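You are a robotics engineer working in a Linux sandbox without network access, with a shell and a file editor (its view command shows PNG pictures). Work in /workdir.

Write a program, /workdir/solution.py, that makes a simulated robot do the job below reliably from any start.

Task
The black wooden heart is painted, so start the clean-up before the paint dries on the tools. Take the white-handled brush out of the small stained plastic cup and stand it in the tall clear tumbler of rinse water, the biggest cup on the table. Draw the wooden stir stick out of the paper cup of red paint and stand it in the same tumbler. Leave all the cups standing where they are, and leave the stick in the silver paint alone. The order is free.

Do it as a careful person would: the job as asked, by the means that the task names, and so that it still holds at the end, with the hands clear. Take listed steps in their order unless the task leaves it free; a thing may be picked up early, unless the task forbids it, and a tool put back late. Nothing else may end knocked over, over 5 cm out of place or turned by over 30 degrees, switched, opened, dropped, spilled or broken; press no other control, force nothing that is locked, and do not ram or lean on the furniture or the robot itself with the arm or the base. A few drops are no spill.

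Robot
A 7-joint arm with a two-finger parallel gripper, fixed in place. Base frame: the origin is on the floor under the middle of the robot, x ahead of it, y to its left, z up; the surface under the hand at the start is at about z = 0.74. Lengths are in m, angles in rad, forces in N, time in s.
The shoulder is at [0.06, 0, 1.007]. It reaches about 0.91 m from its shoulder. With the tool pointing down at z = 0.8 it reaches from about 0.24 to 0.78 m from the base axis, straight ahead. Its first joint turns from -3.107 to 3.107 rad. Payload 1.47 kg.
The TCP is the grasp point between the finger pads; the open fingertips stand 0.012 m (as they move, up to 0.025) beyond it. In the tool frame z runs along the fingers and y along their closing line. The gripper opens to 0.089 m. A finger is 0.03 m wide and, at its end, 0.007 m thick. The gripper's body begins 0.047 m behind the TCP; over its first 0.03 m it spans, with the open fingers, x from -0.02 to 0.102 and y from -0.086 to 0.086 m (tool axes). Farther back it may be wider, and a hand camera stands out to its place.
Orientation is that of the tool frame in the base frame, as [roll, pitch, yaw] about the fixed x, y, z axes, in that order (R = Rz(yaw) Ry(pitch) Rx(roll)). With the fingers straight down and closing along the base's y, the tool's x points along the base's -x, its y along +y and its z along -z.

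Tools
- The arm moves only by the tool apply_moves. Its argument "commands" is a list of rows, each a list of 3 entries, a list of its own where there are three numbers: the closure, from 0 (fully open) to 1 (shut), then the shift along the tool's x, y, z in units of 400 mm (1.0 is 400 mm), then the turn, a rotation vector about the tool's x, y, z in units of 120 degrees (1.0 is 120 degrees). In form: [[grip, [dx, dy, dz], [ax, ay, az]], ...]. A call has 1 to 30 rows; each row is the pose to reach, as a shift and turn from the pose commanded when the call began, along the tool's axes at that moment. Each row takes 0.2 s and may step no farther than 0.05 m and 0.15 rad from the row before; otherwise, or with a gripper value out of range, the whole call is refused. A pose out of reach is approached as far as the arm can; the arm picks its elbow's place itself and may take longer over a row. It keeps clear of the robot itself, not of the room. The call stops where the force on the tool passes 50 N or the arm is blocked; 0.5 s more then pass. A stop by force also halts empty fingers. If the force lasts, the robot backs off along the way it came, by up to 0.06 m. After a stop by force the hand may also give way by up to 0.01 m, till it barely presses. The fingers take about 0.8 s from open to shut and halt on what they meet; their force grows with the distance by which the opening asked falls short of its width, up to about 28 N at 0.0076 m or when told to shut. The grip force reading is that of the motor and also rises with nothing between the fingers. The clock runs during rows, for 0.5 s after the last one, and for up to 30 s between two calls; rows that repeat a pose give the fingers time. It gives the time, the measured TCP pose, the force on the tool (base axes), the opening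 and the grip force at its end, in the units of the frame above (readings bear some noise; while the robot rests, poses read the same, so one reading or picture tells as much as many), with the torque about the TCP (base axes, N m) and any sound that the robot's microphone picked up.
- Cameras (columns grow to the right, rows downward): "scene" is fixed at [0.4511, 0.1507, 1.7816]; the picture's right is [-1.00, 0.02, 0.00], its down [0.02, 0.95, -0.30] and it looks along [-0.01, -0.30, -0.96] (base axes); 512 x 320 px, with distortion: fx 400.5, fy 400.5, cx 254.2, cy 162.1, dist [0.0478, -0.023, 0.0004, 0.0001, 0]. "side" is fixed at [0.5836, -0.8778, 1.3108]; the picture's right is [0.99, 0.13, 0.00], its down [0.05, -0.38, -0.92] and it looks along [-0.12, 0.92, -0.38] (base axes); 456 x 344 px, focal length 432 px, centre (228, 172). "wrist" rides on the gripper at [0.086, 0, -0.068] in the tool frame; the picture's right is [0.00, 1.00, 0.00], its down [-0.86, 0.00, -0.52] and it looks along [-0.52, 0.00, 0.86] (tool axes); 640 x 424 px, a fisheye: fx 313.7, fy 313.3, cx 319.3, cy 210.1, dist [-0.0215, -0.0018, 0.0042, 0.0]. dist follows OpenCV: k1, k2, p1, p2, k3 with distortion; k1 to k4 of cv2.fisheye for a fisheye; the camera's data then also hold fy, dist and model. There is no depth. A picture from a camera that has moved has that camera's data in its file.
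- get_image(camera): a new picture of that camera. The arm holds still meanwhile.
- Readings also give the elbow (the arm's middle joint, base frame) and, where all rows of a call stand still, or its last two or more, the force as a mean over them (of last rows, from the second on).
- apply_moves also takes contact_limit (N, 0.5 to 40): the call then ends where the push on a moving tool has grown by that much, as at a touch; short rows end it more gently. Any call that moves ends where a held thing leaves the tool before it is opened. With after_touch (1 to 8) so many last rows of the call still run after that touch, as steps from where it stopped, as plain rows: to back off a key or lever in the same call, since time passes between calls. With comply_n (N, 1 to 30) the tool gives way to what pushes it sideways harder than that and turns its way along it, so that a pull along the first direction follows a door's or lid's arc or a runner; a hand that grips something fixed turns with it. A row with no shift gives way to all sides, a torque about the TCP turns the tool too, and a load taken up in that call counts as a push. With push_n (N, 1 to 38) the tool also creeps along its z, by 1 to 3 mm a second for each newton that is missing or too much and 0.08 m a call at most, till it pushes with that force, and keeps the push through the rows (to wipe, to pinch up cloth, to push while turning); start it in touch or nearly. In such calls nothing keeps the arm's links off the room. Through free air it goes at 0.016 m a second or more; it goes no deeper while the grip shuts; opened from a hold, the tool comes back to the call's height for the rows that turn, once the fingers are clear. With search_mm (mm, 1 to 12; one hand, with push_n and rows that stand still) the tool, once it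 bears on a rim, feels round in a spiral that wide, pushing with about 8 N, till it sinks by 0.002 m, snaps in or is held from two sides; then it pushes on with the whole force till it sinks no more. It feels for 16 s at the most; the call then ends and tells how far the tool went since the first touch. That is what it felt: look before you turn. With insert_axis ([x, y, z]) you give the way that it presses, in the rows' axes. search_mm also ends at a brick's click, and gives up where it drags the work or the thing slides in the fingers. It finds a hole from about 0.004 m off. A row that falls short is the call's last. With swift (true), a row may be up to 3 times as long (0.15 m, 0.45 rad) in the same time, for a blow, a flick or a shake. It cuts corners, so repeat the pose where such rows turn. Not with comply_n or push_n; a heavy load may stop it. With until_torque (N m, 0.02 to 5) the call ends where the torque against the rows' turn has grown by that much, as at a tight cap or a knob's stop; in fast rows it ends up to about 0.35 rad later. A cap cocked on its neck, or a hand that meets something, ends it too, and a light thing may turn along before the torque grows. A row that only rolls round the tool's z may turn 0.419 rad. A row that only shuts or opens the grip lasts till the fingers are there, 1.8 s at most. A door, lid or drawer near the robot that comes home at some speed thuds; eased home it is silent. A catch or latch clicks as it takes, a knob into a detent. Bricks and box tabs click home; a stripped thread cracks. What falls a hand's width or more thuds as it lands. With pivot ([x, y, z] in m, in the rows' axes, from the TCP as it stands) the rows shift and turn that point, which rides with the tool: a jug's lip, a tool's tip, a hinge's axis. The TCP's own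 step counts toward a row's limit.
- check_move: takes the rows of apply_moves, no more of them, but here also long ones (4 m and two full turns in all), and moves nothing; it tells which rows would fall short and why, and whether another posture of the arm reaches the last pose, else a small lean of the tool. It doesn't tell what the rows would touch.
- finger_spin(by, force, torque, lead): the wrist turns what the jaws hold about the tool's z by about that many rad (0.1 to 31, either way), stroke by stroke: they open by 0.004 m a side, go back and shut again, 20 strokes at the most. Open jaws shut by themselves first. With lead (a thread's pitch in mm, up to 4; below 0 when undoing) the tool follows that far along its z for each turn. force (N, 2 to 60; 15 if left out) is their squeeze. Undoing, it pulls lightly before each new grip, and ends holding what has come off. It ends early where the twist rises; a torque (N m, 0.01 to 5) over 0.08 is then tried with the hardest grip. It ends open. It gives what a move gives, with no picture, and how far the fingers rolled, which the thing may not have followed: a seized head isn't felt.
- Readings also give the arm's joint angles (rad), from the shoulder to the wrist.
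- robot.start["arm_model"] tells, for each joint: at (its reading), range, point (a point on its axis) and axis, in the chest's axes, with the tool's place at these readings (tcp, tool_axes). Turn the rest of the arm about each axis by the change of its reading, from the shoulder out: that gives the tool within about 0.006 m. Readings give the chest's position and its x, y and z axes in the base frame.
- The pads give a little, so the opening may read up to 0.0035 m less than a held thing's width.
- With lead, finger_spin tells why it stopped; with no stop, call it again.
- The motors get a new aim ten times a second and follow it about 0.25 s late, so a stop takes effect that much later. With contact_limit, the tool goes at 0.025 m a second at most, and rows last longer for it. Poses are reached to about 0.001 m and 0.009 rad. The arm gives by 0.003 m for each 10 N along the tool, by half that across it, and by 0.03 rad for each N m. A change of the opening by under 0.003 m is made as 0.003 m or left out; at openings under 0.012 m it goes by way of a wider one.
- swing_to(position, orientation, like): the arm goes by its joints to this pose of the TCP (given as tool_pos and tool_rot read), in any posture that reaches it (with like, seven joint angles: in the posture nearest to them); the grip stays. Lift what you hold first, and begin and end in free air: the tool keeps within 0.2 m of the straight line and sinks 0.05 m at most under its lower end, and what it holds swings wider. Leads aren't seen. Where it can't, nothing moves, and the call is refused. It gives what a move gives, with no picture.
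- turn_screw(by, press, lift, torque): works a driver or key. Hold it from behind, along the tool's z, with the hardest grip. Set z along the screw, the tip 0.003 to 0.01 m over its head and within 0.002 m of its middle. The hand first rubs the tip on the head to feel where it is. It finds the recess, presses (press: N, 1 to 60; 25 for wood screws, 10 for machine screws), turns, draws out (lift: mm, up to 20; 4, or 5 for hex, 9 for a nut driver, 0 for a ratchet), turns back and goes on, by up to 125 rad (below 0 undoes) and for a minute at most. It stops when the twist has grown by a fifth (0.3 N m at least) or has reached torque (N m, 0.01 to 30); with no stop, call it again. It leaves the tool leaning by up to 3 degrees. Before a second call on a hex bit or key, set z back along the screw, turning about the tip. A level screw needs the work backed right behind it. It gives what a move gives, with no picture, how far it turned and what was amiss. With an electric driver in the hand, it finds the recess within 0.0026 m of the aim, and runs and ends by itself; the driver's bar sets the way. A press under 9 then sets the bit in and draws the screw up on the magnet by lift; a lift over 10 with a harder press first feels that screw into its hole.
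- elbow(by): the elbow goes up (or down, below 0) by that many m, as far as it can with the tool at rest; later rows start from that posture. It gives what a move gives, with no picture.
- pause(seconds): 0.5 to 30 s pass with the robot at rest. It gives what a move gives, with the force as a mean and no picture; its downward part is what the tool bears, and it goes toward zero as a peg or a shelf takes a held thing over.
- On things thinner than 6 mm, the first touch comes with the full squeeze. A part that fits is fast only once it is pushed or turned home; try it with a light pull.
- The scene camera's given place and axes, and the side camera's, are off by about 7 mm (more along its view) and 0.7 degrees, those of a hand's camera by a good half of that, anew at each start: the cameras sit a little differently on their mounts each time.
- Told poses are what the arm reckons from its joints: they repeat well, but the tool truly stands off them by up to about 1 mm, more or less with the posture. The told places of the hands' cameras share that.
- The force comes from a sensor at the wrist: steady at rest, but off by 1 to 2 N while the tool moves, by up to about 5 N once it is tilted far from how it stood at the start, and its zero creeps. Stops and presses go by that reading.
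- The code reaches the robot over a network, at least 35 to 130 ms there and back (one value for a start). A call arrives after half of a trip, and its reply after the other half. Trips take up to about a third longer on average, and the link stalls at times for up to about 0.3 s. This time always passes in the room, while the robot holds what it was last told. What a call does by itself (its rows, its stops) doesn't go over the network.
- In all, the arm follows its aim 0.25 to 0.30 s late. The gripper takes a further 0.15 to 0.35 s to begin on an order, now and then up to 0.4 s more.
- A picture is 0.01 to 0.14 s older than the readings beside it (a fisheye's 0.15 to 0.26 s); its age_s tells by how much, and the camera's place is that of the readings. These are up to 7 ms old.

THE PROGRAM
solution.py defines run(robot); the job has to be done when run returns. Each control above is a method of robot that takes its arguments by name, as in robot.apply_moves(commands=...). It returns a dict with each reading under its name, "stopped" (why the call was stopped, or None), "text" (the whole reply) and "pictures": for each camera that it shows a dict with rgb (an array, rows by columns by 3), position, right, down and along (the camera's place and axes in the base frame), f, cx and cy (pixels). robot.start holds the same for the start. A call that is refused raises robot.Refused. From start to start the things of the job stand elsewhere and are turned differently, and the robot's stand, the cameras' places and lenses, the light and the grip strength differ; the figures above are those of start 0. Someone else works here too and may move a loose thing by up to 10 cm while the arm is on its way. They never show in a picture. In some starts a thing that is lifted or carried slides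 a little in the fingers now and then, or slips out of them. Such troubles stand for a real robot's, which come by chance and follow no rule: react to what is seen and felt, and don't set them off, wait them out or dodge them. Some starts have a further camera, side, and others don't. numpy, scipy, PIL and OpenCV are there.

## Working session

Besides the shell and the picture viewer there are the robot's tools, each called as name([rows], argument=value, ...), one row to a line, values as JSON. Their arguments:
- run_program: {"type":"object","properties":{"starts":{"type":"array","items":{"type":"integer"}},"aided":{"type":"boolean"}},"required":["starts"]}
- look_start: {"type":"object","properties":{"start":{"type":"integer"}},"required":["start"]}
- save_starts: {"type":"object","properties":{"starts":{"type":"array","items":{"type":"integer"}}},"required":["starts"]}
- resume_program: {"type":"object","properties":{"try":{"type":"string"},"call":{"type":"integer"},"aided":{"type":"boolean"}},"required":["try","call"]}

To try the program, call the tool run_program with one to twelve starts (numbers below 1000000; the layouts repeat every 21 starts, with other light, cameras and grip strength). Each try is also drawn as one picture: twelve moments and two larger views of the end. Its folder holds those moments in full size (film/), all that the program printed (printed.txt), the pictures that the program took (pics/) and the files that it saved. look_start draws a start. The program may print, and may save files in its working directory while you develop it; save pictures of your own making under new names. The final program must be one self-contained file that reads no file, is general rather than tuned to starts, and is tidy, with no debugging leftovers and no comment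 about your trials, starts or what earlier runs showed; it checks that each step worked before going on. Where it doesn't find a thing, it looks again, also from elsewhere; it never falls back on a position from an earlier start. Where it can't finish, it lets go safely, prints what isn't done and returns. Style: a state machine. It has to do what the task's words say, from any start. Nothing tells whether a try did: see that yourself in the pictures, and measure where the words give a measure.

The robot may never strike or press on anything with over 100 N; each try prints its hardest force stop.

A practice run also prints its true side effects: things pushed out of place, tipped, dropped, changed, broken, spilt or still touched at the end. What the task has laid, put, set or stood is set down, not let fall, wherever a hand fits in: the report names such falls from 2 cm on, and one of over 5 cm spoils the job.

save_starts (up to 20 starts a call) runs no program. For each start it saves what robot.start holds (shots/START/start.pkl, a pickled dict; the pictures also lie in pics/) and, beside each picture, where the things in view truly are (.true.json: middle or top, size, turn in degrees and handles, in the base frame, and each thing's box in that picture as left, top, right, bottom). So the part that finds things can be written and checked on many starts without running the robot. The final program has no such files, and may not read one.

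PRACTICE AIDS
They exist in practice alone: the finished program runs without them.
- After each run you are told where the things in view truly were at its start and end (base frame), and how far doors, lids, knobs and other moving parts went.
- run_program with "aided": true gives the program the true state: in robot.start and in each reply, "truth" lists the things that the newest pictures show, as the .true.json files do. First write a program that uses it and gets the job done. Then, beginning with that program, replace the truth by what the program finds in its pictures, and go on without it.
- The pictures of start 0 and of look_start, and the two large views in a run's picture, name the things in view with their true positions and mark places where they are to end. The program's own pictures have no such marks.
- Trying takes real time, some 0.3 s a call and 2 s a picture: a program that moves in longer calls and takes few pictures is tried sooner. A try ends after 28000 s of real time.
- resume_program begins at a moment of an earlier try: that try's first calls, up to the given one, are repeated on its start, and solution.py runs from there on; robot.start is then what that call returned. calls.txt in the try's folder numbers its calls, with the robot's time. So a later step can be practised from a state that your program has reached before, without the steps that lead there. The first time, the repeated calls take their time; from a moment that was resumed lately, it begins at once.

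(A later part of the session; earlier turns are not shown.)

run_program(starts=[72,73,74,75,76,77,78,79], aided=true)

```text
start 72: the program ran to its end; ended at 179 s after 135 calls; force stops 0; side effects: none; picture: runs/015_start72/film.png
truly, at the start (base frame, m): art brush middle [0.822, -0.017, 0.814], turned 179.0 degrees; rinse cup middle [0.266, -0.061, 0.795], turned 17.0 degrees; red stir stick middle [0.577, -0.104, 0.791], turned -20.0 degrees; tote lid middle [0.525, 0.495, 0.886], turned -90.0 degrees; storage tote middle [0.525, 0.495, 0.737], turned -90.0 degrees
truly, at the end (base frame, m): art brush middle [0.822, -0.019, 0.814], turned -180.0 degrees; rinse cup middle [0.266, -0.061, 0.795], turned 17.0 degrees; red stir stick middle [0.349, -0.153, 0.741], turned -31.0 degrees; alcohol bottle cap middle [0.913, -0.01, 0.902], turned -77.0 degrees; texture paste tube middle [0.68, 0.039, 0.837], turned 169.0 degrees; alcohol bottle middle [0.913, -0.01, 0.823], turned -77.0 degrees; silver stir stick middle [0.732, -0.046, 0.791], turned 87.0 degrees; stained cup middle [0.822, -0.044, 0.771], turned -21.0 degrees; red paint tube middle [0.623, 0.01, 0.83], turned 173.0 degrees; silver paint cup middle [0.714, -0.045, 0.768], turned -14.0 degrees; tube cap middle [0.68, 0.039, 0.754], turned 169.0 degrees; gold paint cup middle [0.647, -0.108, 0.768], turned -10.0 degrees; tube cap middle [0.623, 0.01, 0.751], turned 173.0 degrees; red paint cup middle [0.586, -0.089, 0.768], turned -7.0 degrees; pearl paint flip lid middle [0.557, -0.248, 0.836], turned to -0.0 degrees (shut 0.0, open 150.0); pearl paint cap middle [0.557, -0.248, 0.824], turned -5.0 degrees
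truly, parts that move: pearl paint flip lid turns from 0 (shut) to 150 (open) degrees: -0 at the start, -0 to -0 on the way, -0 at the end; gold paint flip lid turns from 0 (shut) to 150 (open) degrees: -0 at the start, -0 to -0 on the way, -0 at the end
The stir stick slipped out of the fingers; looking for it.
Leaving the stir stick: the tumbler is out of reach.
Leaving the brush: the tumbler is out of reach.
NOT DONE: the stir stick is not seen standing in the tumbler.
NOT DONE: the brush is not seen standing in the tumbler.

start 73: the program ran to its end; ended at 114 s after 67 calls; force stops 0; side effects: red stick was dropped, not set down; picture: runs/015_start73/film.png
truly, at the start (base frame, m): art brush middle [0.872, -0.067, 0.814], turned 179.0 degrees; rinse cup middle [0.48, -0.072, 0.795], turned -118.0 degrees; red stir stick middle [0.627, -0.154, 0.791], turned -20.0 degrees; pearl paint flip lid middle [0.607, -0.298, 0.836], turned to -0.0 degrees (shut 0.0, open 150.0); gold paint flip lid middle [0.582, -0.354, 0.836], turned to -0.0 degrees (shut 0.0, open 150.0); pearl paint cap middle [0.607, -0.298, 0.824], turned -5.0 degrees; gold paint cap middle [0.582, -0.354, 0.824], turned -1.0 degrees
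truly, at the end (base frame, m): art brush middle [0.504, -0.089, 0.822], turned 131.0 degrees; rinse cup middle [0.48, -0.072, 0.795], turned -118.0 degrees; red stir stick middle [0.476, -0.072, 0.79], turned -73.0 degrees; red paint tube middle [0.673, -0.04, 0.83], turned 173.0 degrees; red paint cup middle [0.635, -0.139, 0.768], turned -5.0 degrees; pearl paint flip lid middle [0.607, -0.298, 0.836], turned to -0.0 degrees (shut 0.0, open 150.0); pearl paint cap middle [0.607, -0.298, 0.824], turned -5.0 degrees; gold paint flip lid middle [0.582, -0.354, 0.836], turned to -0.0 degrees (shut 0.0, open 150.0); tube cap middle [0.673, -0.04, 0.751], turned 173.0 degrees; gold paint cap middle [0.582, -0.354, 0.824], turned -1.0 degrees; texture paste tube middle [0.73, -0.011, 0.837], turned 169.0 degrees; pearl paint bottle middle [0.607, -0.298, 0.784], turned -5.0 degrees; gold paint cup middle [0.697, -0.158, 0.768], turned -10.0 degrees; gold paint bottle middle [0.582, -0.354, 0.784], turned -1.0 degrees; tube cap middle [0.73, -0.011, 0.754], turned 169.0 degrees
truly, parts that move: pearl paint flip lid turns from 0 (shut) to 150 (open) degrees: -0 at the start, -0 to -0 on the way, -0 at the end; gold paint flip lid turns from 0 (shut) to 150 (open) degrees: -0 at the start, -0 to -0 on the way, -0 at the end
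The stir stick slipped out of the fingers; looking for it.
The stir stick stands in the tumbler.
The brush stands in the tumbler.

start 74: the program ran to its end; ended at 152 s after 88 calls; force stops 0; side effects: none; picture: runs/015_start74/film.png
truly, at the start (base frame, m): art brush middle [0.822, -0.017, 0.814], turned 179.0 degrees; rinse cup middle [0.285, -0.042, 0.795], turned 9.0 degrees; red stir stick middle [0.577, -0.104, 0.791], turned -20.0 degrees; red paint tube middle [0.623, 0.01, 0.83], turned 173.0 degrees; tote lid middle [0.525, 0.495, 0.886], turned -90.0 degrees; texture paste tube middle [0.68, 0.039, 0.837], turned 169.0 degrees
truly, at the end (base frame, m): art brush middle [0.917, 0.075, 0.744], turned -57.0 degrees; rinse cup middle [0.285, -0.042, 0.795], turned 9.0 degrees; red stir stick middle [0.273, -0.047, 0.795], turned -56.0 degrees; alcohol bottle cap middle [0.913, -0.01, 0.902], turned -77.0 degrees; alcohol bottle middle [0.913, -0.01, 0.823], turned -77.0 degrees; texture paste tube middle [0.68, 0.039, 0.837], turned 169.0 degrees; silver stir stick middle [0.732, -0.046, 0.791], turned 87.0 degrees; stained cup middle [0.821, -0.042, 0.771], turned -21.0 degrees; red paint tube middle [0.623, 0.01, 0.83], turned 173.0 degrees; silver paint cup middle [0.714, -0.045, 0.768], turned -14.0 degrees; tube cap middle [0.68, 0.039, 0.754], turned 169.0 degrees; tube cap middle [0.623, 0.01, 0.751], turned 173.0 degrees; gold paint cup middle [0.647, -0.108, 0.768], turned -10.0 degrees; red paint cup middle [0.585, -0.088, 0.768], turned -4.0 degrees; pearl paint flip lid middle [0.557, -0.248, 0.836], turned to -0.0 degrees (shut 0.0, open 150.0); portion cup middle [0.805, -0.312, 0.766], turned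 152.0 degrees
truly, parts that move: pearl paint flip lid turns from 0 (shut) to 150 (open) degrees: -0 at the start, -0 to -0 on the way, -0 at the end; gold paint flip lid turns from 0 (shut) to 150 (open) degrees: -0 at the start, -0 to -0 on the way, -0 at the end
The brush slipped out of the fingers; looking for it.
Leaving the brush: it is out of reach.
The stir stick stands in the tumbler.
NOT DONE: the brush is not seen standing in the tumbler.

start 75: the program ran to its end; ended at 344 s after 193 calls; force stops 0; side effects: none; picture: runs/015_start75/film.png
truly, at the start (base frame, m): art brush middle [0.822, -0.017, 0.814], turned 179.0 degrees; rinse cup middle [0.354, -0.1, 0.795], turned 53.0 degrees; red stir stick middle [0.577, -0.104, 0.791], turned -20.0 degrees; red paint tube middle [0.623, 0.01, 0.83], turned 173.0 degrees; tote lid middle [0.525, 0.495, 0.886], turned -90.0 degrees; texture paste tube middle [0.68, 0.039, 0.837], turned 169.0 degrees
truly, at the end (base frame, m): art brush middle [0.655, -0.025, 0.744], turned -82.0 degrees; rinse cup middle [0.354, -0.1, 0.795], turned 53.0 degrees; red stir stick middle [0.356, -0.106, 0.791], turned 173.0 degrees; gold paint flip lid middle [0.532, -0.304, 0.836], turned to -0.0 degrees (shut 0.0, open 150.0); gold paint cap middle [0.532, -0.304, 0.824], turned -1.0 degrees; pearl paint flip lid middle [0.557, -0.248, 0.836], turned to -0.0 degrees (shut 0.0, open 150.0); pearl paint cap middle [0.557, -0.248, 0.824], turned -5.0 degrees; gold paint bottle middle [0.532, -0.304, 0.784], turned -1.0 degrees
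truly, parts that move: pearl paint flip lid turns from 0 (shut) to 150 (open) degrees: -0 at the start, -0 to -0 on the way, -0 at the end; gold paint flip lid turns from 0 (shut) to 150 (open) degrees: -0 at the start, -0 to -0 on the way, -0 at the end
The brush slipped out of the fingers; looking for it.
Leaving the brush: too many attempts.
The stir stick stands in the tumbler.
NOT DONE: the brush is not seen standing in the tumbler.

start 76: the program ran to its end; ended at 269 s after 179 calls; force stops 0; side effects: none; picture: runs/015_start76/film.png
truly, at the start (base frame, m): art brush middle [0.822, -0.017, 0.814], turned 179.0 degrees; rinse cup middle [0.287, -0.147, 0.795], turned -66.0 degrees; red stir stick middle [0.577, -0.104, 0.791], turned -20.0 degrees; red paint tube middle [0.623, 0.01, 0.83], turned 173.0 degrees; texture paste tube middle [0.68, 0.039, 0.837], turned 169.0 degrees; red paint cup middle [0.585, -0.089, 0.768], turned -6.0 degrees; tube cap middle [0.623, 0.01, 0.751], turned 173.0 degrees; pearl paint flip lid middle [0.557, -0.248, 0.836], turned to -0.0 degrees (shut 0.0, open 150.0); tube cap middle [0.68, 0.039, 0.754], turned 169.0 degrees; pearl paint cap middle [0.557, -0.248, 0.824], turned -5.0 degrees; gold paint cup middle [0.647, -0.108, 0.768], turned -10.0 degrees
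truly, at the end (base frame, m): art brush middle [0.273, -0.125, 0.819], turned -88.0 degrees; rinse cup middle [0.284, -0.145, 0.795], turned -63.0 degrees; red stir stick middle [0.389, -0.073, 0.741], turned 145.0 degrees; gold paint flip lid middle [0.532, -0.304, 0.836], turned to -0.0 degrees (shut 0.0, open 150.0); pearl paint flip lid middle [0.557, -0.248, 0.836], turned to -0.0 degrees (shut 0.0, open 150.0); gold paint cap middle [0.532, -0.304, 0.824], turned -1.0 degrees; pearl paint cap middle [0.557, -0.248, 0.824], turned -5.0 degrees; gold paint bottle middle [0.532, -0.304, 0.784], turned -1.0 degrees; pearl paint bottle middle [0.557, -0.248, 0.784], turned -5.0 degrees; red paint cup middle [0.585, -0.089, 0.768], turned -6.0 degrees
truly, parts that move: pearl paint flip lid turns from 0 (shut) to 150 (open) degrees: -0 at the start, -0 to -0 on the way, -0 at the end; gold paint flip lid turns from 0 (shut) to 150 (open) degrees: -0 at the start, -0 to -0 on the way, -0 at the end
The stir stick slipped out of the fingers; looking for it.
The stir stick slipped out of the fingers; looking for it.
Leaving the stir stick: too many attempts.
NOT DONE: the stir stick is not seen standing in the tumbler.
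The brush stands in the tumbler.

start 77: the program ran to its end; ended at 139 s after 80 calls; force stops 0; side effects: white brush was dropped, not set down; picture: runs/015_start77/film.png
truly, at the start (base frame, m): art brush middle [0.872, -0.067, 0.814], turned 179.0 degrees; rinse cup middle [0.427, -0.066, 0.795], turned 24.0 degrees; red stir stick middle [0.627, -0.154, 0.791], turned -20.0 degrees; tote lid middle [0.575, 0.445, 0.886], turned -90.0 degrees
truly, at the end (base frame, m): art brush middle [0.965, 0.007, 0.744], turned 119.0 degrees; rinse cup middle [0.427, -0.066, 0.795], turned 24.0 degrees; red stir stick middle [0.425, -0.068, 0.79], turned -61.0 degrees; alcohol bottle cap middle [0.963, -0.06, 0.902], turned -77.0 degrees; texture paste tube middle [0.73, -0.011, 0.837], turned 169.0 degrees; alcohol bottle middle [0.963, -0.06, 0.823], turned -77.0 degrees; silver stir stick middle [0.782, -0.096, 0.791], turned 87.0 degrees; red paint tube middle [0.673, -0.04, 0.83], turned 173.0 degrees; stained cup middle [0.872, -0.093, 0.771], turned -21.0 degrees; tube cap middle [0.73, -0.011, 0.754], turned 169.0 degrees; silver paint cup middle [0.764, -0.095, 0.768], turned -14.0 degrees; tube cap middle [0.673, -0.04, 0.751], turned 173.0 degrees; gold paint cup middle [0.697, -0.158, 0.768], turned -10.0 degrees; red paint cup middle [0.635, -0.139, 0.768], turned -5.0 degrees; tote lid middle [0.98, 0.445, 0.886], turned -90.0 degrees
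truly, parts that move: pearl paint flip lid turns from 0 (shut) to 150 (open) degrees: -0 at the start, -0 to -0 on the way, -0 at the end; gold paint flip lid turns from 0 (shut) to 150 (open) degrees: -0 at the start, -0 to -0 on the way, -0 at the end
The brush slipped out of the fingers; looking for it.
Leaving the brush: it is out of reach.
The stir stick stands in the tumbler.
NOT DONE: the brush is not seen standing in the tumbler.

start 78: the program ran to its end; ended at 297 s after 180 calls; force stops 0; side effects: none; picture: runs/015_start78/film.png
truly, at the start (base frame, m): art brush middle [0.872, -0.067, 0.814], turned 179.0 degrees; rinse cup middle [0.424, -0.132, 0.795], turned 4.0 degrees; red stir stick middle [0.627, -0.154, 0.791], turned -20.0 degrees; gold paint flip lid middle [0.582, -0.354, 0.836], turned to -0.0 degrees (shut 0.0, open 150.0); gold paint cap middle [0.582, -0.354, 0.824], turned -1.0 degrees; pearl paint flip lid middle [0.607, -0.298, 0.836], turned to -0.0 degrees (shut 0.0, open 150.0); pearl paint cap middle [0.607, -0.298, 0.824], turned -5.0 degrees; gold paint bottle middle [0.582, -0.354, 0.784], turned -1.0 degrees
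truly, at the end (base frame, m): art brush middle [0.436, -0.107, 0.822], turned -143.0 degrees; rinse cup middle [0.424, -0.132, 0.795], turned 4.0 degrees; red stir stick middle [0.484, -0.227, 0.741], turned -149.0 degrees; pearl paint flip lid middle [0.607, -0.298, 0.836], turned to -0.0 degrees (shut 0.0, open 150.0); pearl paint cap middle [0.607, -0.298, 0.824], turned -5.0 degrees; gold paint flip lid middle [0.582, -0.354, 0.836], turned to -0.0 degrees (shut 0.0, open 150.0); gold paint cap middle [0.582, -0.354, 0.824], turned -1.0 degrees; red paint cup middle [0.635, -0.138, 0.768], turned -3.0 degrees; pearl paint bottle middle [0.607, -0.298, 0.784], turned -5.0 degrees; gold paint bottle middle [0.582, -0.354, 0.784], turned -1.0 degrees; red paint tube middle [0.673, -0.04, 0.83], turned 173.0 degrees; gold paint cup middle [0.697, -0.158, 0.768], turned -10.0 degrees; tube cap middle [0.673, -0.04, 0.751], turned 173.0 degrees; texture paste tube middle [0.73, -0.011, 0.837], turned 169.0 degrees
truly, parts that move: gold paint flip lid turns from 0 (shut) to 150 (open) degrees: -0 at the start, -0 to -0 on the way, -0 at the end; pearl paint flip lid turns from 0 (shut) to 150 (open) degrees: -0 at the start, -0 to -0 on the way, -0 at the end
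The stir stick slipped out of the fingers; looking for it.
The stir stick slipped out of the fingers; looking for it.
The stir stick slipped out of the fingers; looking for it.
Leaving the stir stick: too many attempts.
NOT DONE: the stir stick is not seen standing in the tumbler.
The brush stands in the tumbler.

start 79: the program ran to its end; ended at 315 s after 205 calls; force stops 0; side effects: none; picture: runs/015_start79/film.png
truly, at the start (base frame, m): art brush middle [0.822, -0.117, 0.814], turned 179.0 degrees; rinse cup middle [0.321, -0.151, 0.795], turned -2.0 degrees; red stir stick middle [0.577, -0.204, 0.791], turned -20.0 degrees; gold paint flip lid middle [0.532, -0.404, 0.836], turned to -0.0 degrees (shut 0.0, open 150.0); gold paint cap middle [0.532, -0.404, 0.824], turned -1.0 degrees; pearl paint flip lid middle [0.557, -0.348, 0.836], turned to -0.0 degrees (shut 0.0, open 150.0); pearl paint cap middle [0.557, -0.348, 0.824], turned -5.0 degrees; gold paint bottle middle [0.532, -0.404, 0.784], turned -1.0 degrees; pearl paint bottle middle [0.557, -0.348, 0.784], turned -5.0 degrees; red paint cup middle [0.585, -0.189, 0.768], turned -6.0 degrees
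truly, at the end (base frame, m): art brush middle [0.33, -0.136, 0.824], turned -52.0 degrees; rinse cup middle [0.321, -0.151, 0.795], turned -2.0 degrees; red stir stick middle [0.318, -0.151, 0.791], turned 11.0 degrees; pearl paint flip lid middle [0.557, -0.348, 0.836], turned to -0.0 degrees (shut 0.0, open 150.0); pearl paint cap middle [0.557, -0.348, 0.824], turned -5.0 degrees; red paint cup middle [0.585, -0.189, 0.768], turned -6.0 degrees; red paint tube middle [0.623, -0.09, 0.83], turned 173.0 degrees; gold paint flip lid middle [0.532, -0.404, 0.836], turned to -0.0 degrees (shut 0.0, open 150.0); gold paint cap middle [0.532, -0.404, 0.824], turned -1.0 degrees; pearl paint bottle middle [0.557, -0.348, 0.784], turned -5.0 degrees; gold paint cup middle [0.647, -0.208, 0.768], turned -10.0 degrees; gold paint bottle middle [0.532, -0.404, 0.784], turned -1.0 degrees; texture paste tube middle [0.68, -0.062, 0.837], turned 166.0 degrees; tube cap middle [0.623, -0.09, 0.751], turned 173.0 degrees; tube cap middle [0.68, -0.062, 0.754], turned 166.0 degrees; silver paint cup middle [0.714, -0.145, 0.768], turned -14.0 degrees
truly, parts that move: gold paint flip lid turns from 0 (shut) to 150 (open) degrees: -0 at the start, -0 to -0 on the way, -0 at the end; pearl paint flip lid turns from 0 (shut) to 150 (open) degrees: -0 at the start, -0 to -0 on the way, -0 at the end
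The brush slipped out of the fingers; looking for it.
Leaving the brush: too many attempts.
The stir stick stands in the tumbler.
NOT DONE: the brush is not seen standing in the tumbler.
```

```bash
cd /workdir; wc -l src/*.py; cat src/60_job.py
```

```text
   89 src/10_geom.py
   71 src/20_arm.py
  143 src/30_view.py
  271 src/40_find.py
  157 src/50_plan.py
  299 src/60_job.py
 1030 total
class State(Enum):
    SURVEY = auto()
    CHOOSE = auto()
    LOCATE = auto()
    APPROACH = auto()
    GRASP = auto()
    DRAW = auto()
    CARRY = auto()
    LOWER = auto()
    RELEASE = auto()
    CONFIRM = auto()
    PUT_BACK = auto()
    FINISHED = auto()


# Camera stations over the table: bearing from the robot (degrees), distance of the camera and of its aim.
STATIONS = [[(0, 0.42, 0.42), (10, 0.73, 0.77), (-15, 0.74, 0.77), (-40, 0.54, 0.57)],
            [(-35, 0.74, 0.80), (-65, 0.62, 0.66), (-45, 0.40, 0.36)],
            [(35, 0.40, 0.36), (60, 0.60, 0.63), (32, 0.72, 0.78)]]
STATION_HEIGHT, CLOSE_HEIGHT = TABLE + 0.47, TABLE + 0.38
LIMITS = {State.SURVEY: 5, State.LOCATE: 8, State.GRASP: 5, State.CARRY: 14}


def is_slight(shift):
    return shift is not None and np.linalg.norm(shift) < 0.012


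class Job:
    """The state machine: each state is a method that returns the next state."""

    def __init__(self, robot):
        self.robot, self.arm = robot, Arm(robot)
        self.todo, self.done = [STICK, BRUSH], []
        self.visits = Counter()
        self.mount_shift = None
        self.views, self.rods, self.tumbler = [], {}, None
        self.pick = self.place = self.held = None
        self.touches, self.doubted = [], []

    kind = property(lambda self: self.todo[0])

    def run(self):
        state = State.SURVEY
        while state is not State.FINISHED:
            self.visits[state] += 1
            if self.visits[state] > LIMITS.get(state, 40):
                state = self.give_up("too many attempts")
            else:
                state = getattr(self, state.name.lower())()
        self.rise()
        for kind in (STICK, BRUSH):
            print(f"The {kind.name} stands in the tumbler." if kind in self.done
                  else f"NOT DONE: the {kind.name} is not seen standing in the tumbler.")

    # States

    def survey(self):
        """Look over the table, from more and more places, till the tumbler and the tool in turn are found."""
        self.views = []
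        for stations, least in zip(STATIONS, (SURE, LIKELY, POSSIBLE)):
            for bearing, distance, aim in stations:
                outward = heading(np.radians(bearing))
                self.look_from(distance * outward + STATION_HEIGHT * UP, aim * outward + TABLE * UP)
            if not self.views:
                continue
            self.calibrate()
            if not self.held:
                for kind in self.todo:
                    self.rods[kind] = find_rod(kind, self.views, WORKSPACE, least, doubted=self.doubted)
            if self.rods[self.kind] and self.find_tumbler():
                return State.CARRY if self.held else State.LOCATE
        return self.give_up("the tumbler is not found" if self.rods.get(self.kind) else "it is not found")

    def choose(self):
        """Turn to the next tool."""
        self.visits.clear()
        if not self.todo:
            return State.FINISHED
        return State.LOCATE if self.tumbler is not None and self.rods.get(self.kind) else State.SURVEY

    def locate(self):
        """Measure the tool from close by, from both sides of the plane that it leans in."""
        guess = self.rods[self.kind]
        if guess.stands_in(self.tumbler):
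            return State.CONFIRM
        views = self.inspect(guess.middle, guess.axis, (110, -110))
        rod = find_rod(self.kind, views, around(guess.middle, 0.16), LIKELY, guess) if views else None
        if rod is None:
            self.doubted.append(guess)
            return State.SURVEY
        self.rods[self.kind] = rod
        return State.LOCATE if np.linalg.norm(rod.top - guess.top) > 0.02 else State.APPROACH

    def approach(self):
        """Bring the open fingers before the tool's end and see that it is still there."""
        arm, rod = self.arm, self.rods[self.kind]
        clutter = Clutter(self.views, rod.top)
        clutter.clear(rod.line(), 0.012 + 0.025 * rod.axis[2], min(rod.top[2] - 0.04, TABLE + 0.065))
        clutter.fill([self.tumbler], RIM_RADIUS + 0.01, TABLE + RIM_HEIGHT + 0.01)
        for pick in islice(pick_options(rod, clutter, arm.kin), 5):
            way = [(pos, pick.rot) for pos in (pick.ready, pick.grasp, pick.drawn, pick.lifted)]
            if self.travel(pick.hover, pick.rot) and arm.can_move(way):
                break
        else:
            return self.give_up("it is out of reach")
        arm.set_opening(GRASP_OPENING)
        if not arm.move(way[:1]):
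            return State.LOCATE
        shift, score = find_shift(rod, self.look())
        if score < 0.3 or np.linalg.norm(shift) > 0.01:
            return State.LOCATE
        across = pick.rot[:, 1] * (shift @ pick.rot[:, 1])
        self.pick, self.rods[self.kind] = pick.shifted(across), rod.transformed(across)
        return State.GRASP

    def grasp(self):
        """Slip the fingers round the tool's end, shut them and feel that it is between them."""
        arm, pick = self.arm, self.pick
        if arm.move([(pick.ready, pick.rot)], step=0.025) and arm.move([(pick.grasp, pick.rot)], step=0.012):
            arm.set_opening(0)
            if self.is_holding():
                self.held = self.rods[self.kind].transformed(-arm.rot.T @ arm.pos, arm.rot.T)
                return State.DRAW
            arm.set_opening(GRASP_OPENING)
        arm.move([(pick.ready, pick.rot)], step=0.02)
        return State.LOCATE

    def draw(self):
        """Draw the tool out, clear of its cup's rim, and lift it over everything on the table."""
        arm, pick = self.arm, self.pick
        if arm.move([(pick.drawn, pick.rot)], step=0.012):
            arm.move([(pick.lifted, pick.rot)], step=0.03)
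        self.touches = []
        return State.CARRY if self.is_holding() else self.lost()

    def carry(self):
        """Bring the tool over the tumbler and see that the tumbler is still there."""
        arm = self.arm
        self.rise()
        clutter = Clutter(self.views, self.tumbler)
        clutter.clear([self.tumbler], RIM_RADIUS + 0.03, TABLE)
        taken = [p for kind in self.done for p in self.rods[kind].line()[::2]] + self.touches
        for place in islice(place_options(self.held, self.tumbler, taken, clutter, arm.kin, arm.rot), 8):
            glance = glance_pose(place.hover, place.rot, self.tumbler + RIM_HEIGHT / 2 * UP)
            way = [glance, (place.hover, place.rot), (place.down, place.rot)]
            arrived = arm.can_move(way) and arm.move(way[:1])
            if not arrived and self.is_holding():
                arrived = self.travel(*way[0]) and arm.can_move(way[1:])
            if not self.is_holding():
                return self.lost()
            if arrived:
                break
        else:
            return self.give_up("the tumbler is out of reach")
        shift = self.track_tumbler([self.look()])
        if shift is None:
            return State.SURVEY
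        self.place = place.shifted(shift)
        return State.LOWER if is_slight(shift) else State.CARRY

    def lower(self):
        """Lower the tool into the tumbler by touch, till it stands on the bottom."""
        arm, place = self.arm, self.place
        arrived = arm.move([(place.hover, place.rot), (place.entry, place.rot)], step=0.03)
        shift = self.track_tumbler([self.look()]) if arrived else None
        stands = is_slight(shift)
        if stands:
            down = place.down + shift
            if arm.move([(place.entry + shift, place.rot), (down + 0.028 * UP, place.rot)], 0.005, contact_limit=2.5):
                arm.move([(down, place.rot)], step=0.002, contact_limit=2.5)
            foot, short = self.held.transformed(arm.pos, arm.rot).foot, arm.pos[2] - down[2]
            again = any(abs(foot[2] - touch[2]) < 0.003 for touch in self.touches)
            self.touches.append(foot)
            stands = short < (0.05 if again else 0.024) and is_slight(self.track_tumbler([self.look()]))
        if not self.is_holding():
            return self.lost()
        return State.RELEASE if stands else State.CARRY

    def release(self):
        """Open just wide enough to free the tool, and leave straight upward."""
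        arm = self.arm
        arm.set_opening(RELEASE_OPENING)
        self.rods[self.kind], self.held = self.held.transformed(arm.pos, arm.rot), None
        arm.move([(arm.pos + 0.06 * UP, arm.rot)], step=0.012)
        return State.CONFIRM

    def confirm(self):
        """See from three sides that the tool stands in the tumbler."""
        views = self.inspect(self.tumbler + RIM_HEIGHT / 2 * UP, self.rods[self.kind].axis, (60, 180, -60))
        if not views or self.track_tumbler(views) is None:
            return State.SURVEY
        rod = find_standing(self.kind, views, self.tumbler)
        if rod is None:
            return State.SURVEY
        self.rods[self.kind] = rod
        self.done.append(self.todo.pop(0))
        return State.CHOOSE

    def put_back(self):
        """Return the held tool to where it came from, or else set it down right here, and let go."""
        arm, pick = self.arm, self.pick
        if self.travel(pick.lifted, pick.rot) and arm.move([(pick.drawn, pick.rot)], step=0.02):
            arm.move([(pick.grasp, pick.rot)], step=0.003, contact_limit=2.5)
        else:
            arm.move([(at_height(arm.pos, TABLE), arm.rot)], step=0.003, contact_limit=2.5)
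        arm.set_opening(GRASP_OPENING)
        arm.move([(arm.pos - 0.05 * arm.rot[:, 2], arm.rot)], step=0.02)
        self.held = None
        return State.CHOOSE

    # Transitions shared by several states

    def lost(self):
        """The tool has left the fingers: it has to be found anew, in the tumbler or elsewhere."""
        print(f"The {self.kind.name} slipped out of the fingers; looking for it.")
        self.held = None
        return State.CONFIRM

    def give_up(self, reason):
        print(f"Leaving the {self.todo.pop(0).name}: {reason}.")
        return State.PUT_BACK if self.held else State.CHOOSE

    # Moving and looking

    def is_holding(self):
        return self.arm.width > 0.0007

    def rise(self):
        arm = self.arm
        height = carry_height(self.held.kind) if self.held else TRAVEL_HEIGHT
        if arm.pos[2] < height - 0.005:
            arm.move([(at_height(arm.pos, height), arm.rot)], step=0.03)

    def travel(self, pos, rot):
        """Go to a pose high over the table."""
        self.rise()
        return self.arm.travel(pos, rot)

    def look(self):
        picture = self.robot.get_image(camera="wrist")["pictures"]["wrist"]
        shift = np.zeros(3) if self.mount_shift is None else self.mount_shift
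        return View(picture, self.arm.pos, self.arm.rot, self.arm.width, shift)

    def look_from(self, eye, target):
        """Add a picture from the eye's place, or from as near to it as the arm gets."""
        self.rise()
        if not self.held and self.arm.width < OPEN_WIDTH - 0.005:
            self.arm.set_opening(OPEN_WIDTH)
        if any(self.arm.travel(*pose) for pose in look_options(eye, target, self.arm.kin)):
            self.views.append(self.look())

    def inspect(self, target, lean, bearings):
        """Close pictures of a target from bearings (degrees) counted from a direction; none if fewer than two."""
        count = len(self.views)
        above = at_height(target, STATION_HEIGHT if self.held else CLOSE_HEIGHT)
        eyes = above + 0.1 * heading(np.arctan2(lean[1], lean[0]) + np.radians(bearings))
        for eye in sorted(eyes, key=lambda eye: np.linalg.norm(eye - self.arm.pos)):
            self.look_from(eye, target)
        return self.views[count:] if len(self.views) > count + 1 else []

    def calibrate(self):
        """Correct the camera's place by where the open fingertips show in the pictures."""
        if self.mount_shift is None and not self.held:
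            self.mount_shift = find_mount_shift(self.views)
            if self.mount_shift is not None:
                self.views = [View(v.picture, v.pos, v.rot, v.opening, self.mount_shift) for v in self.views]

    def find_tumbler(self):
        """Find the tumbler in the pictures so far, with a closer look where they leave doubt."""
        found = find_tumblers(self.views, WORKSPACE)
        if self.tumbler is not None:
            found = sorted(found + [(self.tumbler, 0.3)], key=lambda place: -place[1])
        for foot, score in found:
            views = self.inspect(foot + RIM_HEIGHT / 2 * UP, foot, (50, -50)) if 0.22 < score < 0.45 else []
            if views:
                shift, score = follow_tumbler(views, foot)
                foot = foot + shift
            if score > 0.42:
                self.tumbler_is_at(foot)
                return True
        return False

    def track_tumbler(self, views):
        """Bring the tumbler's place up to date from close pictures; gives its shift, or None if it isn't seen."""
        shift, score = follow_tumbler(views, self.tumbler)
        if score < 0.36:
            return None
        self.tumbler_is_at(self.tumbler + shift)
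        return shift

    def tumbler_is_at(self, foot):
        """Note a new place of the tumbler and of what stands in it."""
        for kind in self.done:
            self.rods[kind] = self.rods[kind].transformed(foot - self.tumbler)
        self.tumbler = foot


def run(robot):
    Job(robot).run()
```

```bash
cd /workdir; cat src/10_geom.py src/20_arm.py src/50_plan.py
```

```text
from collections import Counter
from dataclasses import dataclass, replace
from enum import Enum, auto
from functools import cached_property
from itertools import islice

import cv2
import numpy as np
from scipy import ndimage, optimize
from scipy.spatial.transform import Rotation

TABLE = 0.74
UP = np.array([0.0, 0.0, 1.0])
OPEN_WIDTH = 0.089
WRIST_LENGTH = 0.25
CAMERA_IN_TOOL = np.array([0.086, 0.0, -0.068])


def unit(v):
    v = np.asarray(v, float)
    return v / np.maximum(np.linalg.norm(v, axis=-1, keepdims=True), 1e-12)


def turn(axis, angle):
    return Rotation.from_rotvec(np.asarray(axis, float) * angle).as_matrix()


def frame(z, x_hint):
    """Rotation matrix with the given z axis and its x axis as near to x_hint as can be."""
    z = unit(z)
    x = unit(x_hint - z * np.dot(x_hint, z))
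    return np.column_stack([x, np.cross(z, x), z])


def heading(angle):
    return np.stack([np.cos(angle), np.sin(angle), np.zeros_like(angle)], -1)


def angle_between(rot_a, rot_b):
    return np.arccos(np.clip((np.sum(rot_a * rot_b) - 1) / 2, -1, 1))


class Kinematics:
    """The arm's chain, built from the model that the robot gives of itself."""

    def __init__(self, start):
        model = start["arm_model"]
        chest, axes = np.array(start["chest position"]), np.array(start["chest axes"]).T
        self.at = np.array(model["at"])
        self.low, self.high = np.array(model["range"]).T
        self.low[3] = 0.52  # a bent elbow keeps some reach in hand
        self.points = np.array(model["point"]) @ axes.T + chest
        self.axes = unit(np.array(model["axis"]) @ axes.T)
        self.tcp = axes @ model["tcp"] + chest
        self.tool = Rotation.from_matrix(axes @ np.array(model["tool_axes"]).T).as_matrix()

    def forward(self, q):
        """TCP position and rotation, and each joint's point and axis."""
        steps = Rotation.from_rotvec(self.axes * (q - self.at)[:, None]).as_matrix()
        rot, shift, points, axes = np.eye(3), np.zeros(3), [], []
        for point, axis, step in zip(self.points, self.axes, steps):
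            points.append(rot @ point + shift)
            axes.append(rot @ axis)
            rot = rot @ step
            shift = points[-1] - rot @ point
        return rot @ self.tcp + shift, rot @ self.tool, np.array(points), np.array(axes)

    def solve(self, pos, rot, q, margin=0.08):
        """Joint angles for a pose, reached from q with the elbow drawn upward; None if out of reach."""
        q = np.array(q, float)
        for _ in range(40):
            p, r, points, axes = self.forward(q)
            error = np.r_[pos - p, 0.3 * Rotation.from_matrix(rot @ r.T).as_rotvec()]
            if np.linalg.norm(error) < 5e-4:
                return q
            jacobian = np.vstack([np.cross(axes, p - points).T, 0.3 * axes.T])
            inverse = jacobian.T @ np.linalg.inv(jacobian @ jacobian.T + 2e-4 * np.eye(6))
            pull = np.array([0, 0, -2 * min(np.linalg.norm(error), 0.1) * q[2], 0, 0, 0, 0])
            step = inverse @ error + pull - inverse @ (jacobian @ pull)
            q = np.clip(q + step / max(1, np.abs(step).max() / 0.4), self.low + margin, self.high - margin)
        return None

    def posture(self, pos, rot):
        """An upright posture for a pose, well inside the joints' ranges; None if there is none."""
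        wrist = pos - WRIST_LENGTH * rot[:, 2]
        q = np.array([np.arctan2(wrist[1], wrist[0] - self.points[0][0]), 0, 0, 1.8, 0, 1.2, 0])
        twist = self.forward(q)[1].T @ rot
        q[6] = np.clip(np.arctan2(twist[1, 0] - twist[0, 1], twist[0, 0] + twist[1, 1]), -2.7, 2.7)
        return self.solve(pos, rot, q, margin=0.2)
class Arm:
    """Moves of the tool in the base frame, each checked against the readings."""

    def __init__(self, robot):
        self.robot = robot
        self.reading = robot.start
        self.kin = Kinematics(robot.start)
        self.closure = 1 - self.width / OPEN_WIDTH

    pos = property(lambda self: np.array(self.reading["tool_pos"], float))
    rot = property(lambda self: Rotation.from_euler("xyz", self.reading["tool_rot"]).as_matrix())
    joints = property(lambda self: np.array(self.reading["joint angles"], float))
    width = property(lambda self: self.reading["grip_width"])

    def row(self, pos, rot):
        shift = self.rot.T @ (pos - self.pos) / 0.4
        spin = Rotation.from_matrix(self.rot.T @ rot).as_rotvec() / np.radians(120)
        return [float(np.clip(self.closure, 0, 1)), shift.tolist(), spin.tolist()]

    def is_at(self, pos, rot):
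        return np.linalg.norm(self.pos - pos) < 0.005 and angle_between(self.rot, rot) < 0.04

    def move(self, poses, step=0.04, **options):
        """Go through the poses in straight lines; True if the last one is reached."""
        path = between((self.pos, self.rot), poses, step, 0.12)
        for first in range(0, len(path), 30):
            part = path[first:first + 30]
            self.reading = self.robot.apply_moves(commands=[self.row(*pose) for pose in part], **options)
            if self.reading["stopped"] or not self.is_at(*part[-1]):
                return False
        return True

    def can_move(self, poses):
        reply = self.robot.check_move(commands=[self.row(*pose) for pose in poses])
        return "would fall short" not in reply

    def swing(self, pos, rot, like):
        """Go by the joints through free air, into the posture nearest to the given one."""
        try:
            self.reading = self.robot.swing_to(position=pos.tolist(), like=like.tolist(),
                                               orientation=Rotation.from_matrix(rot).as_euler("xyz").tolist())
        except self.robot.Refused:
            return False
        return self.is_at(pos, rot)

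    def travel(self, pos, rot):
        """Swing to a pose in an upright posture, by way of one halfway if need be; True if it is reached."""
        like = self.kin.posture(pos, rot)
        if like is None:
            return False
        if self.swing(pos, rot, like):
            return True
        halfway = (self.joints + like) / 2
        via, via_rot, _, _ = self.kin.forward(halfway)
        via[2] = max(via[2], pos[2], self.pos[2])
        return np.abs(like - halfway).max() > 0.7 and self.swing(via, via_rot, halfway) and self.swing(pos, rot, like)

    def set_opening(self, width):
        self.closure = 1 - width / OPEN_WIDTH
        self.reading = self.robot.apply_moves(commands=[self.row(self.pos, self.rot)] * 2)


def between(start, poses, step, turn_step):
    """The way from start through the poses, cut into short steps."""
    path, (p0, r0) = [], start
    for p1, r1 in poses:
        spin = Rotation.from_matrix(r0.T @ r1).as_rotvec()
        n = int(max(1, np.ceil(np.linalg.norm(p1 - p0) / step), np.ceil(np.linalg.norm(spin) / turn_step)))
        path += [(p0 + (p1 - p0) * k / n, r0 @ turn(spin, k / n)) for k in range(1, n + 1)]
        p0, r0 = p1, r1
    return path
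GRASP_OPENING, RELEASE_OPENING = 0.036, 0.022
SIGHT = 0.38  # what is looked at lies this far off the fingers' direction, in the clear part of the picture
TRAVEL_HEIGHT = TABLE + TALLEST + 0.08


@dataclass
class Way:
    """Places of the hand, all with one rotation."""
    rot: np.ndarray

    def shifted(self, shift):
        return replace(self, **{name: pos + shift for name, pos in vars(self).items() if name != "rot"})


@dataclass
class Pick(Way):
    """The way to take a tool, in the order in which its places are passed."""
    hover: np.ndarray
    ready: np.ndarray
    grasp: np.ndarray
    drawn: np.ndarray
    lifted: np.ndarray


@dataclass
class Place(Way):
    """The way to stand a held tool in the tumbler."""
    hover: np.ndarray
    entry: np.ndarray
    down: np.ndarray


def at_height(pos, height):
    return np.array([pos[0], pos[1], height])


def carry_height(kind):
    return TABLE + TALLEST + 0.02 + kind.length - kind.grip


def euler_grid(order, *degrees):
    """All combinations of the angles, as rotation matrices and as rows of radians."""
    angles = np.radians(np.stack(np.meshgrid(*degrees, indexing="ij"), -1).reshape(-1, len(degrees)))
    return Rotation.from_euler(order, angles).as_matrix(), angles


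def placed(points, positions, rots):
    return positions[:, None] + points @ rots.transpose(0, 2, 1)


def strain(kin, positions, rots):
    """Cost of poses for the arm: a tilted hand, a low camera, and the wrist very near or very far."""
    span = np.linalg.norm(positions - WRIST_LENGTH * rots[:, :, 2] - kin.points[0], axis=1)
    tilt = np.arccos(np.clip(-rots[:, 2, 2], -1, 1))
    return (tilt / 0.8) ** 2 - 0.5 * rots[:, 2, 0] + 3 * ramp(span, 0.695, 0.74) ** 2 + 3 * ramp(-span, -0.3, -0.21) ** 2


def reachable(kin, positions, rot):
    """Whether the arm can pass through the places in one upright posture."""
    q = kin.posture(positions[0], rot)
    for pos in positions[1:]:
        q = None if q is None else kin.solve(pos, rot, q)
    return q is not None


def glance_pose(pos, rot, target):
    """The pose with the hand tipped at the wrist, as little as need be, for a clear view of the target."""
    wrist = pos - WRIST_LENGTH * rot[:, 2]
    for _ in range(4):
        x, y, z = rot.T @ (target - pos) - CAMERA_IN_TOOL
        pitch, roll = np.arctan2(-x, z) - SIGHT, np.arctan2(-y, z)
        rot = rot @ turn((roll - np.clip(roll, -0.3, 0.3), np.clip(pitch, -0.12, 0.12) - pitch, 0), 0.6)
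        pos = at_height(wrist + WRIST_LENGTH * rot[:, 2], pos[2])
    return pos, rot


def look_options(eye, target, kin):
    """Tool poses that put the camera at the eye, or as near as the arm allows, aimed at the target; best first."""
    outward, distance = unit(eye * (1, 1, 0)), np.hypot(*eye[:2])
    for radius in np.linspace(max(distance, 0.3), np.clip(distance, 0.42, 0.72), 6):
        place = radius * outward + eye[2] * UP
        rots, angles = euler_grid("ZY", np.arange(-120, 121, 30), np.degrees(SIGHT))
        rots = frame(target - place, outward) @ rots
        positions = place - rots @ CAMERA_IN_TOOL
        for k in np.argsort(strain(kin, positions, rots) + 0.3 * angles[:, 0] ** 2)[:4]:
            yield positions[k], rots[k]


def pick_options(rod, clutter, kin):
    """Ways to take a tool by its clean end, best first.

    The fingers close across the tool, slanted against it and spun round it. A flat tool is taken by its edges.
    The camera should see the tool from the side on the way in.
    """
    spins = (0, 180) if rod.kind.flat else np.arange(0, 360, 15)
    rots, angles = euler_grid("ZYZ", spins, np.arange(180, 271, 5), (0, 180))
    rots, slant = frame(rod.axis, UP) @ rots, angles[:, 1] - np.pi
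    grip, draw = rod.point(rod.kind.grip), 0.075 * unit(UP + rod.axis * rod.axis[2])
    tips = box_points(hand_boxes(rod.kind.width)[:6:5], 1)
    grasps = grip + np.outer(np.maximum(TABLE + 0.0005 - grip[2] - (rots[:, 2] @ tips.T).min(1), 0), UP)
    readies = grasps - 0.05 * rots[:, :, 2]
    hand = box_points(hand_boxes(GRASP_OPENING), 0.012)
    points = placed(hand, grasps, rots)
    end_on = ramp(unit(readies + rots @ CAMERA_IN_TOOL - rod.top) @ rod.axis, 0.8, 0.9)
    cost = strain(kin, grasps + draw, rots) + (slant / 0.55) ** 2 + 3 * end_on
    cost += 0.1 * (clutter.crowding(points) + clutter.crowding(placed(hand, readies, rots)))
    usable = np.flatnonzero((rots[:, 2, 2] < -0.4) & (points[..., 2].min(1) > TABLE - 0.001))
    for k in sorted(usable, key=cost.__getitem__)[:150]:
        rot, ready, grasp = rots[k], readies[k], grasps[k]
        lifted = at_height(grasp + draw, carry_height(rod.kind)) - 0.06 * unit(grasp * (1, 1, 0))
        pick = Pick(rot, at_height(ready, TRAVEL_HEIGHT), ready, grasp, grasp + draw, lifted)
        if reachable(kin, [pick.hover, ready, grasp, pick.drawn, lifted], rot):
            yield pick


def wall_gap(points, tumbler):
    """How far points that come straight down stay from the tumbler's wall; below 0 never."""
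    radius = np.linalg.norm(points[..., :2] - tumbler[:2], axis=-1)
    height = points[..., 2] - TABLE
    inner = BOTTOM_RADIUS + (RIM_RADIUS - BOTTOM_RADIUS) * ramp(height, 0, RIM_HEIGHT)
    return np.hypot(np.maximum(np.maximum(inner - radius, radius - RIM_RADIUS), 0), np.maximum(height - RIM_HEIGHT, 0))


def fit_cost(hand, lines, width, tumbler, taken):
    """Cost of rows of the hand's and the held tool's points, by the room from the wall and from taken points."""
    hand_gap, rod_gap = wall_gap(hand, tumbler).min(1), wall_gap(lines, tumbler).min(1) - width / 2
    cost = 3 * ramp(-hand_gap, -0.016, 0) ** 2 + 3 * ramp(-rod_gap, -0.018, 0) ** 2
    for point in taken:
        nearest = np.linalg.norm(lines[..., :2] - point[:2], axis=-1).min(1)
        cost += 12 / len(taken) * ramp(-nearest, -0.02, -0.005)
    return np.where((hand_gap < 0.006) | (rod_gap < 0.003), np.inf, cost)


def place_options(held, tumbler, taken, clutter, kin, rot_now):
    """Ways to stand a held tool (given in the tool frame) in the tumbler beside the taken points, best first.

    The tool goes down to the bottom; only where the hand doesn't fit in does it stop a little short.
    """
    leans, angles = euler_grid("ZYZ", np.arange(0, 360, 30), (6, 14, 22, 30), np.arange(0, 360, 30))
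    rots = leans @ frame(held.axis, np.array([0.0, 1.0, 0.0])).T
    bottoms = tumbler + BOTTOM_HEIGHT * UP - 0.045 * leans[:, :, 2] * (1, 1, 0) - rots @ held.foot
    hand = box_points(hand_boxes(RELEASE_OPENING), 0.012)
    points, lines = placed(hand, bottoms, rots), placed(held.line(), bottoms, rots)
    effort = np.maximum(strain(kin, bottoms, rots), strain(kin, bottoms + TALLEST * UP, rots))
    effort += (angles[:, 1] / 0.55) ** 2 + 0.15 * (3 - (rots * rot_now).sum((1, 2))) + 0.03 * clutter.crowding(points)
    lowest, front = points[..., 2].min(1), points[:, hand[:, 2] > -0.101]
    offsets = np.vstack([np.zeros(3), 0.008 * heading(np.arange(6) * np.pi / 3), 0.016 * heading(np.arange(12) * np.pi / 6)])
    for short in (0, 0.008, 0.016, 0.03):
        shifts = offsets + short * UP
        costs = effort + [fit_cost(front + shift, lines + shift, held.kind.width, tumbler, taken) for shift in shifts]
        usable = np.flatnonzero(np.isfinite(costs.min(0)) & (lowest + short > TABLE + 0.01))
        for k in sorted(usable, key=costs.min(0).__getitem__)[:80]:
            rot, down = rots[k], bottoms[k] + shifts[costs[:, k].argmin()]
            hover = at_height(down, carry_height(held.kind))
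            if reachable(kin, [hover, down], rot):
                entry = down + (RIM_HEIGHT + 0.015 - short) * UP
                yield Place(rot, hover, entry, down if short else down - 0.008 * UP)
```

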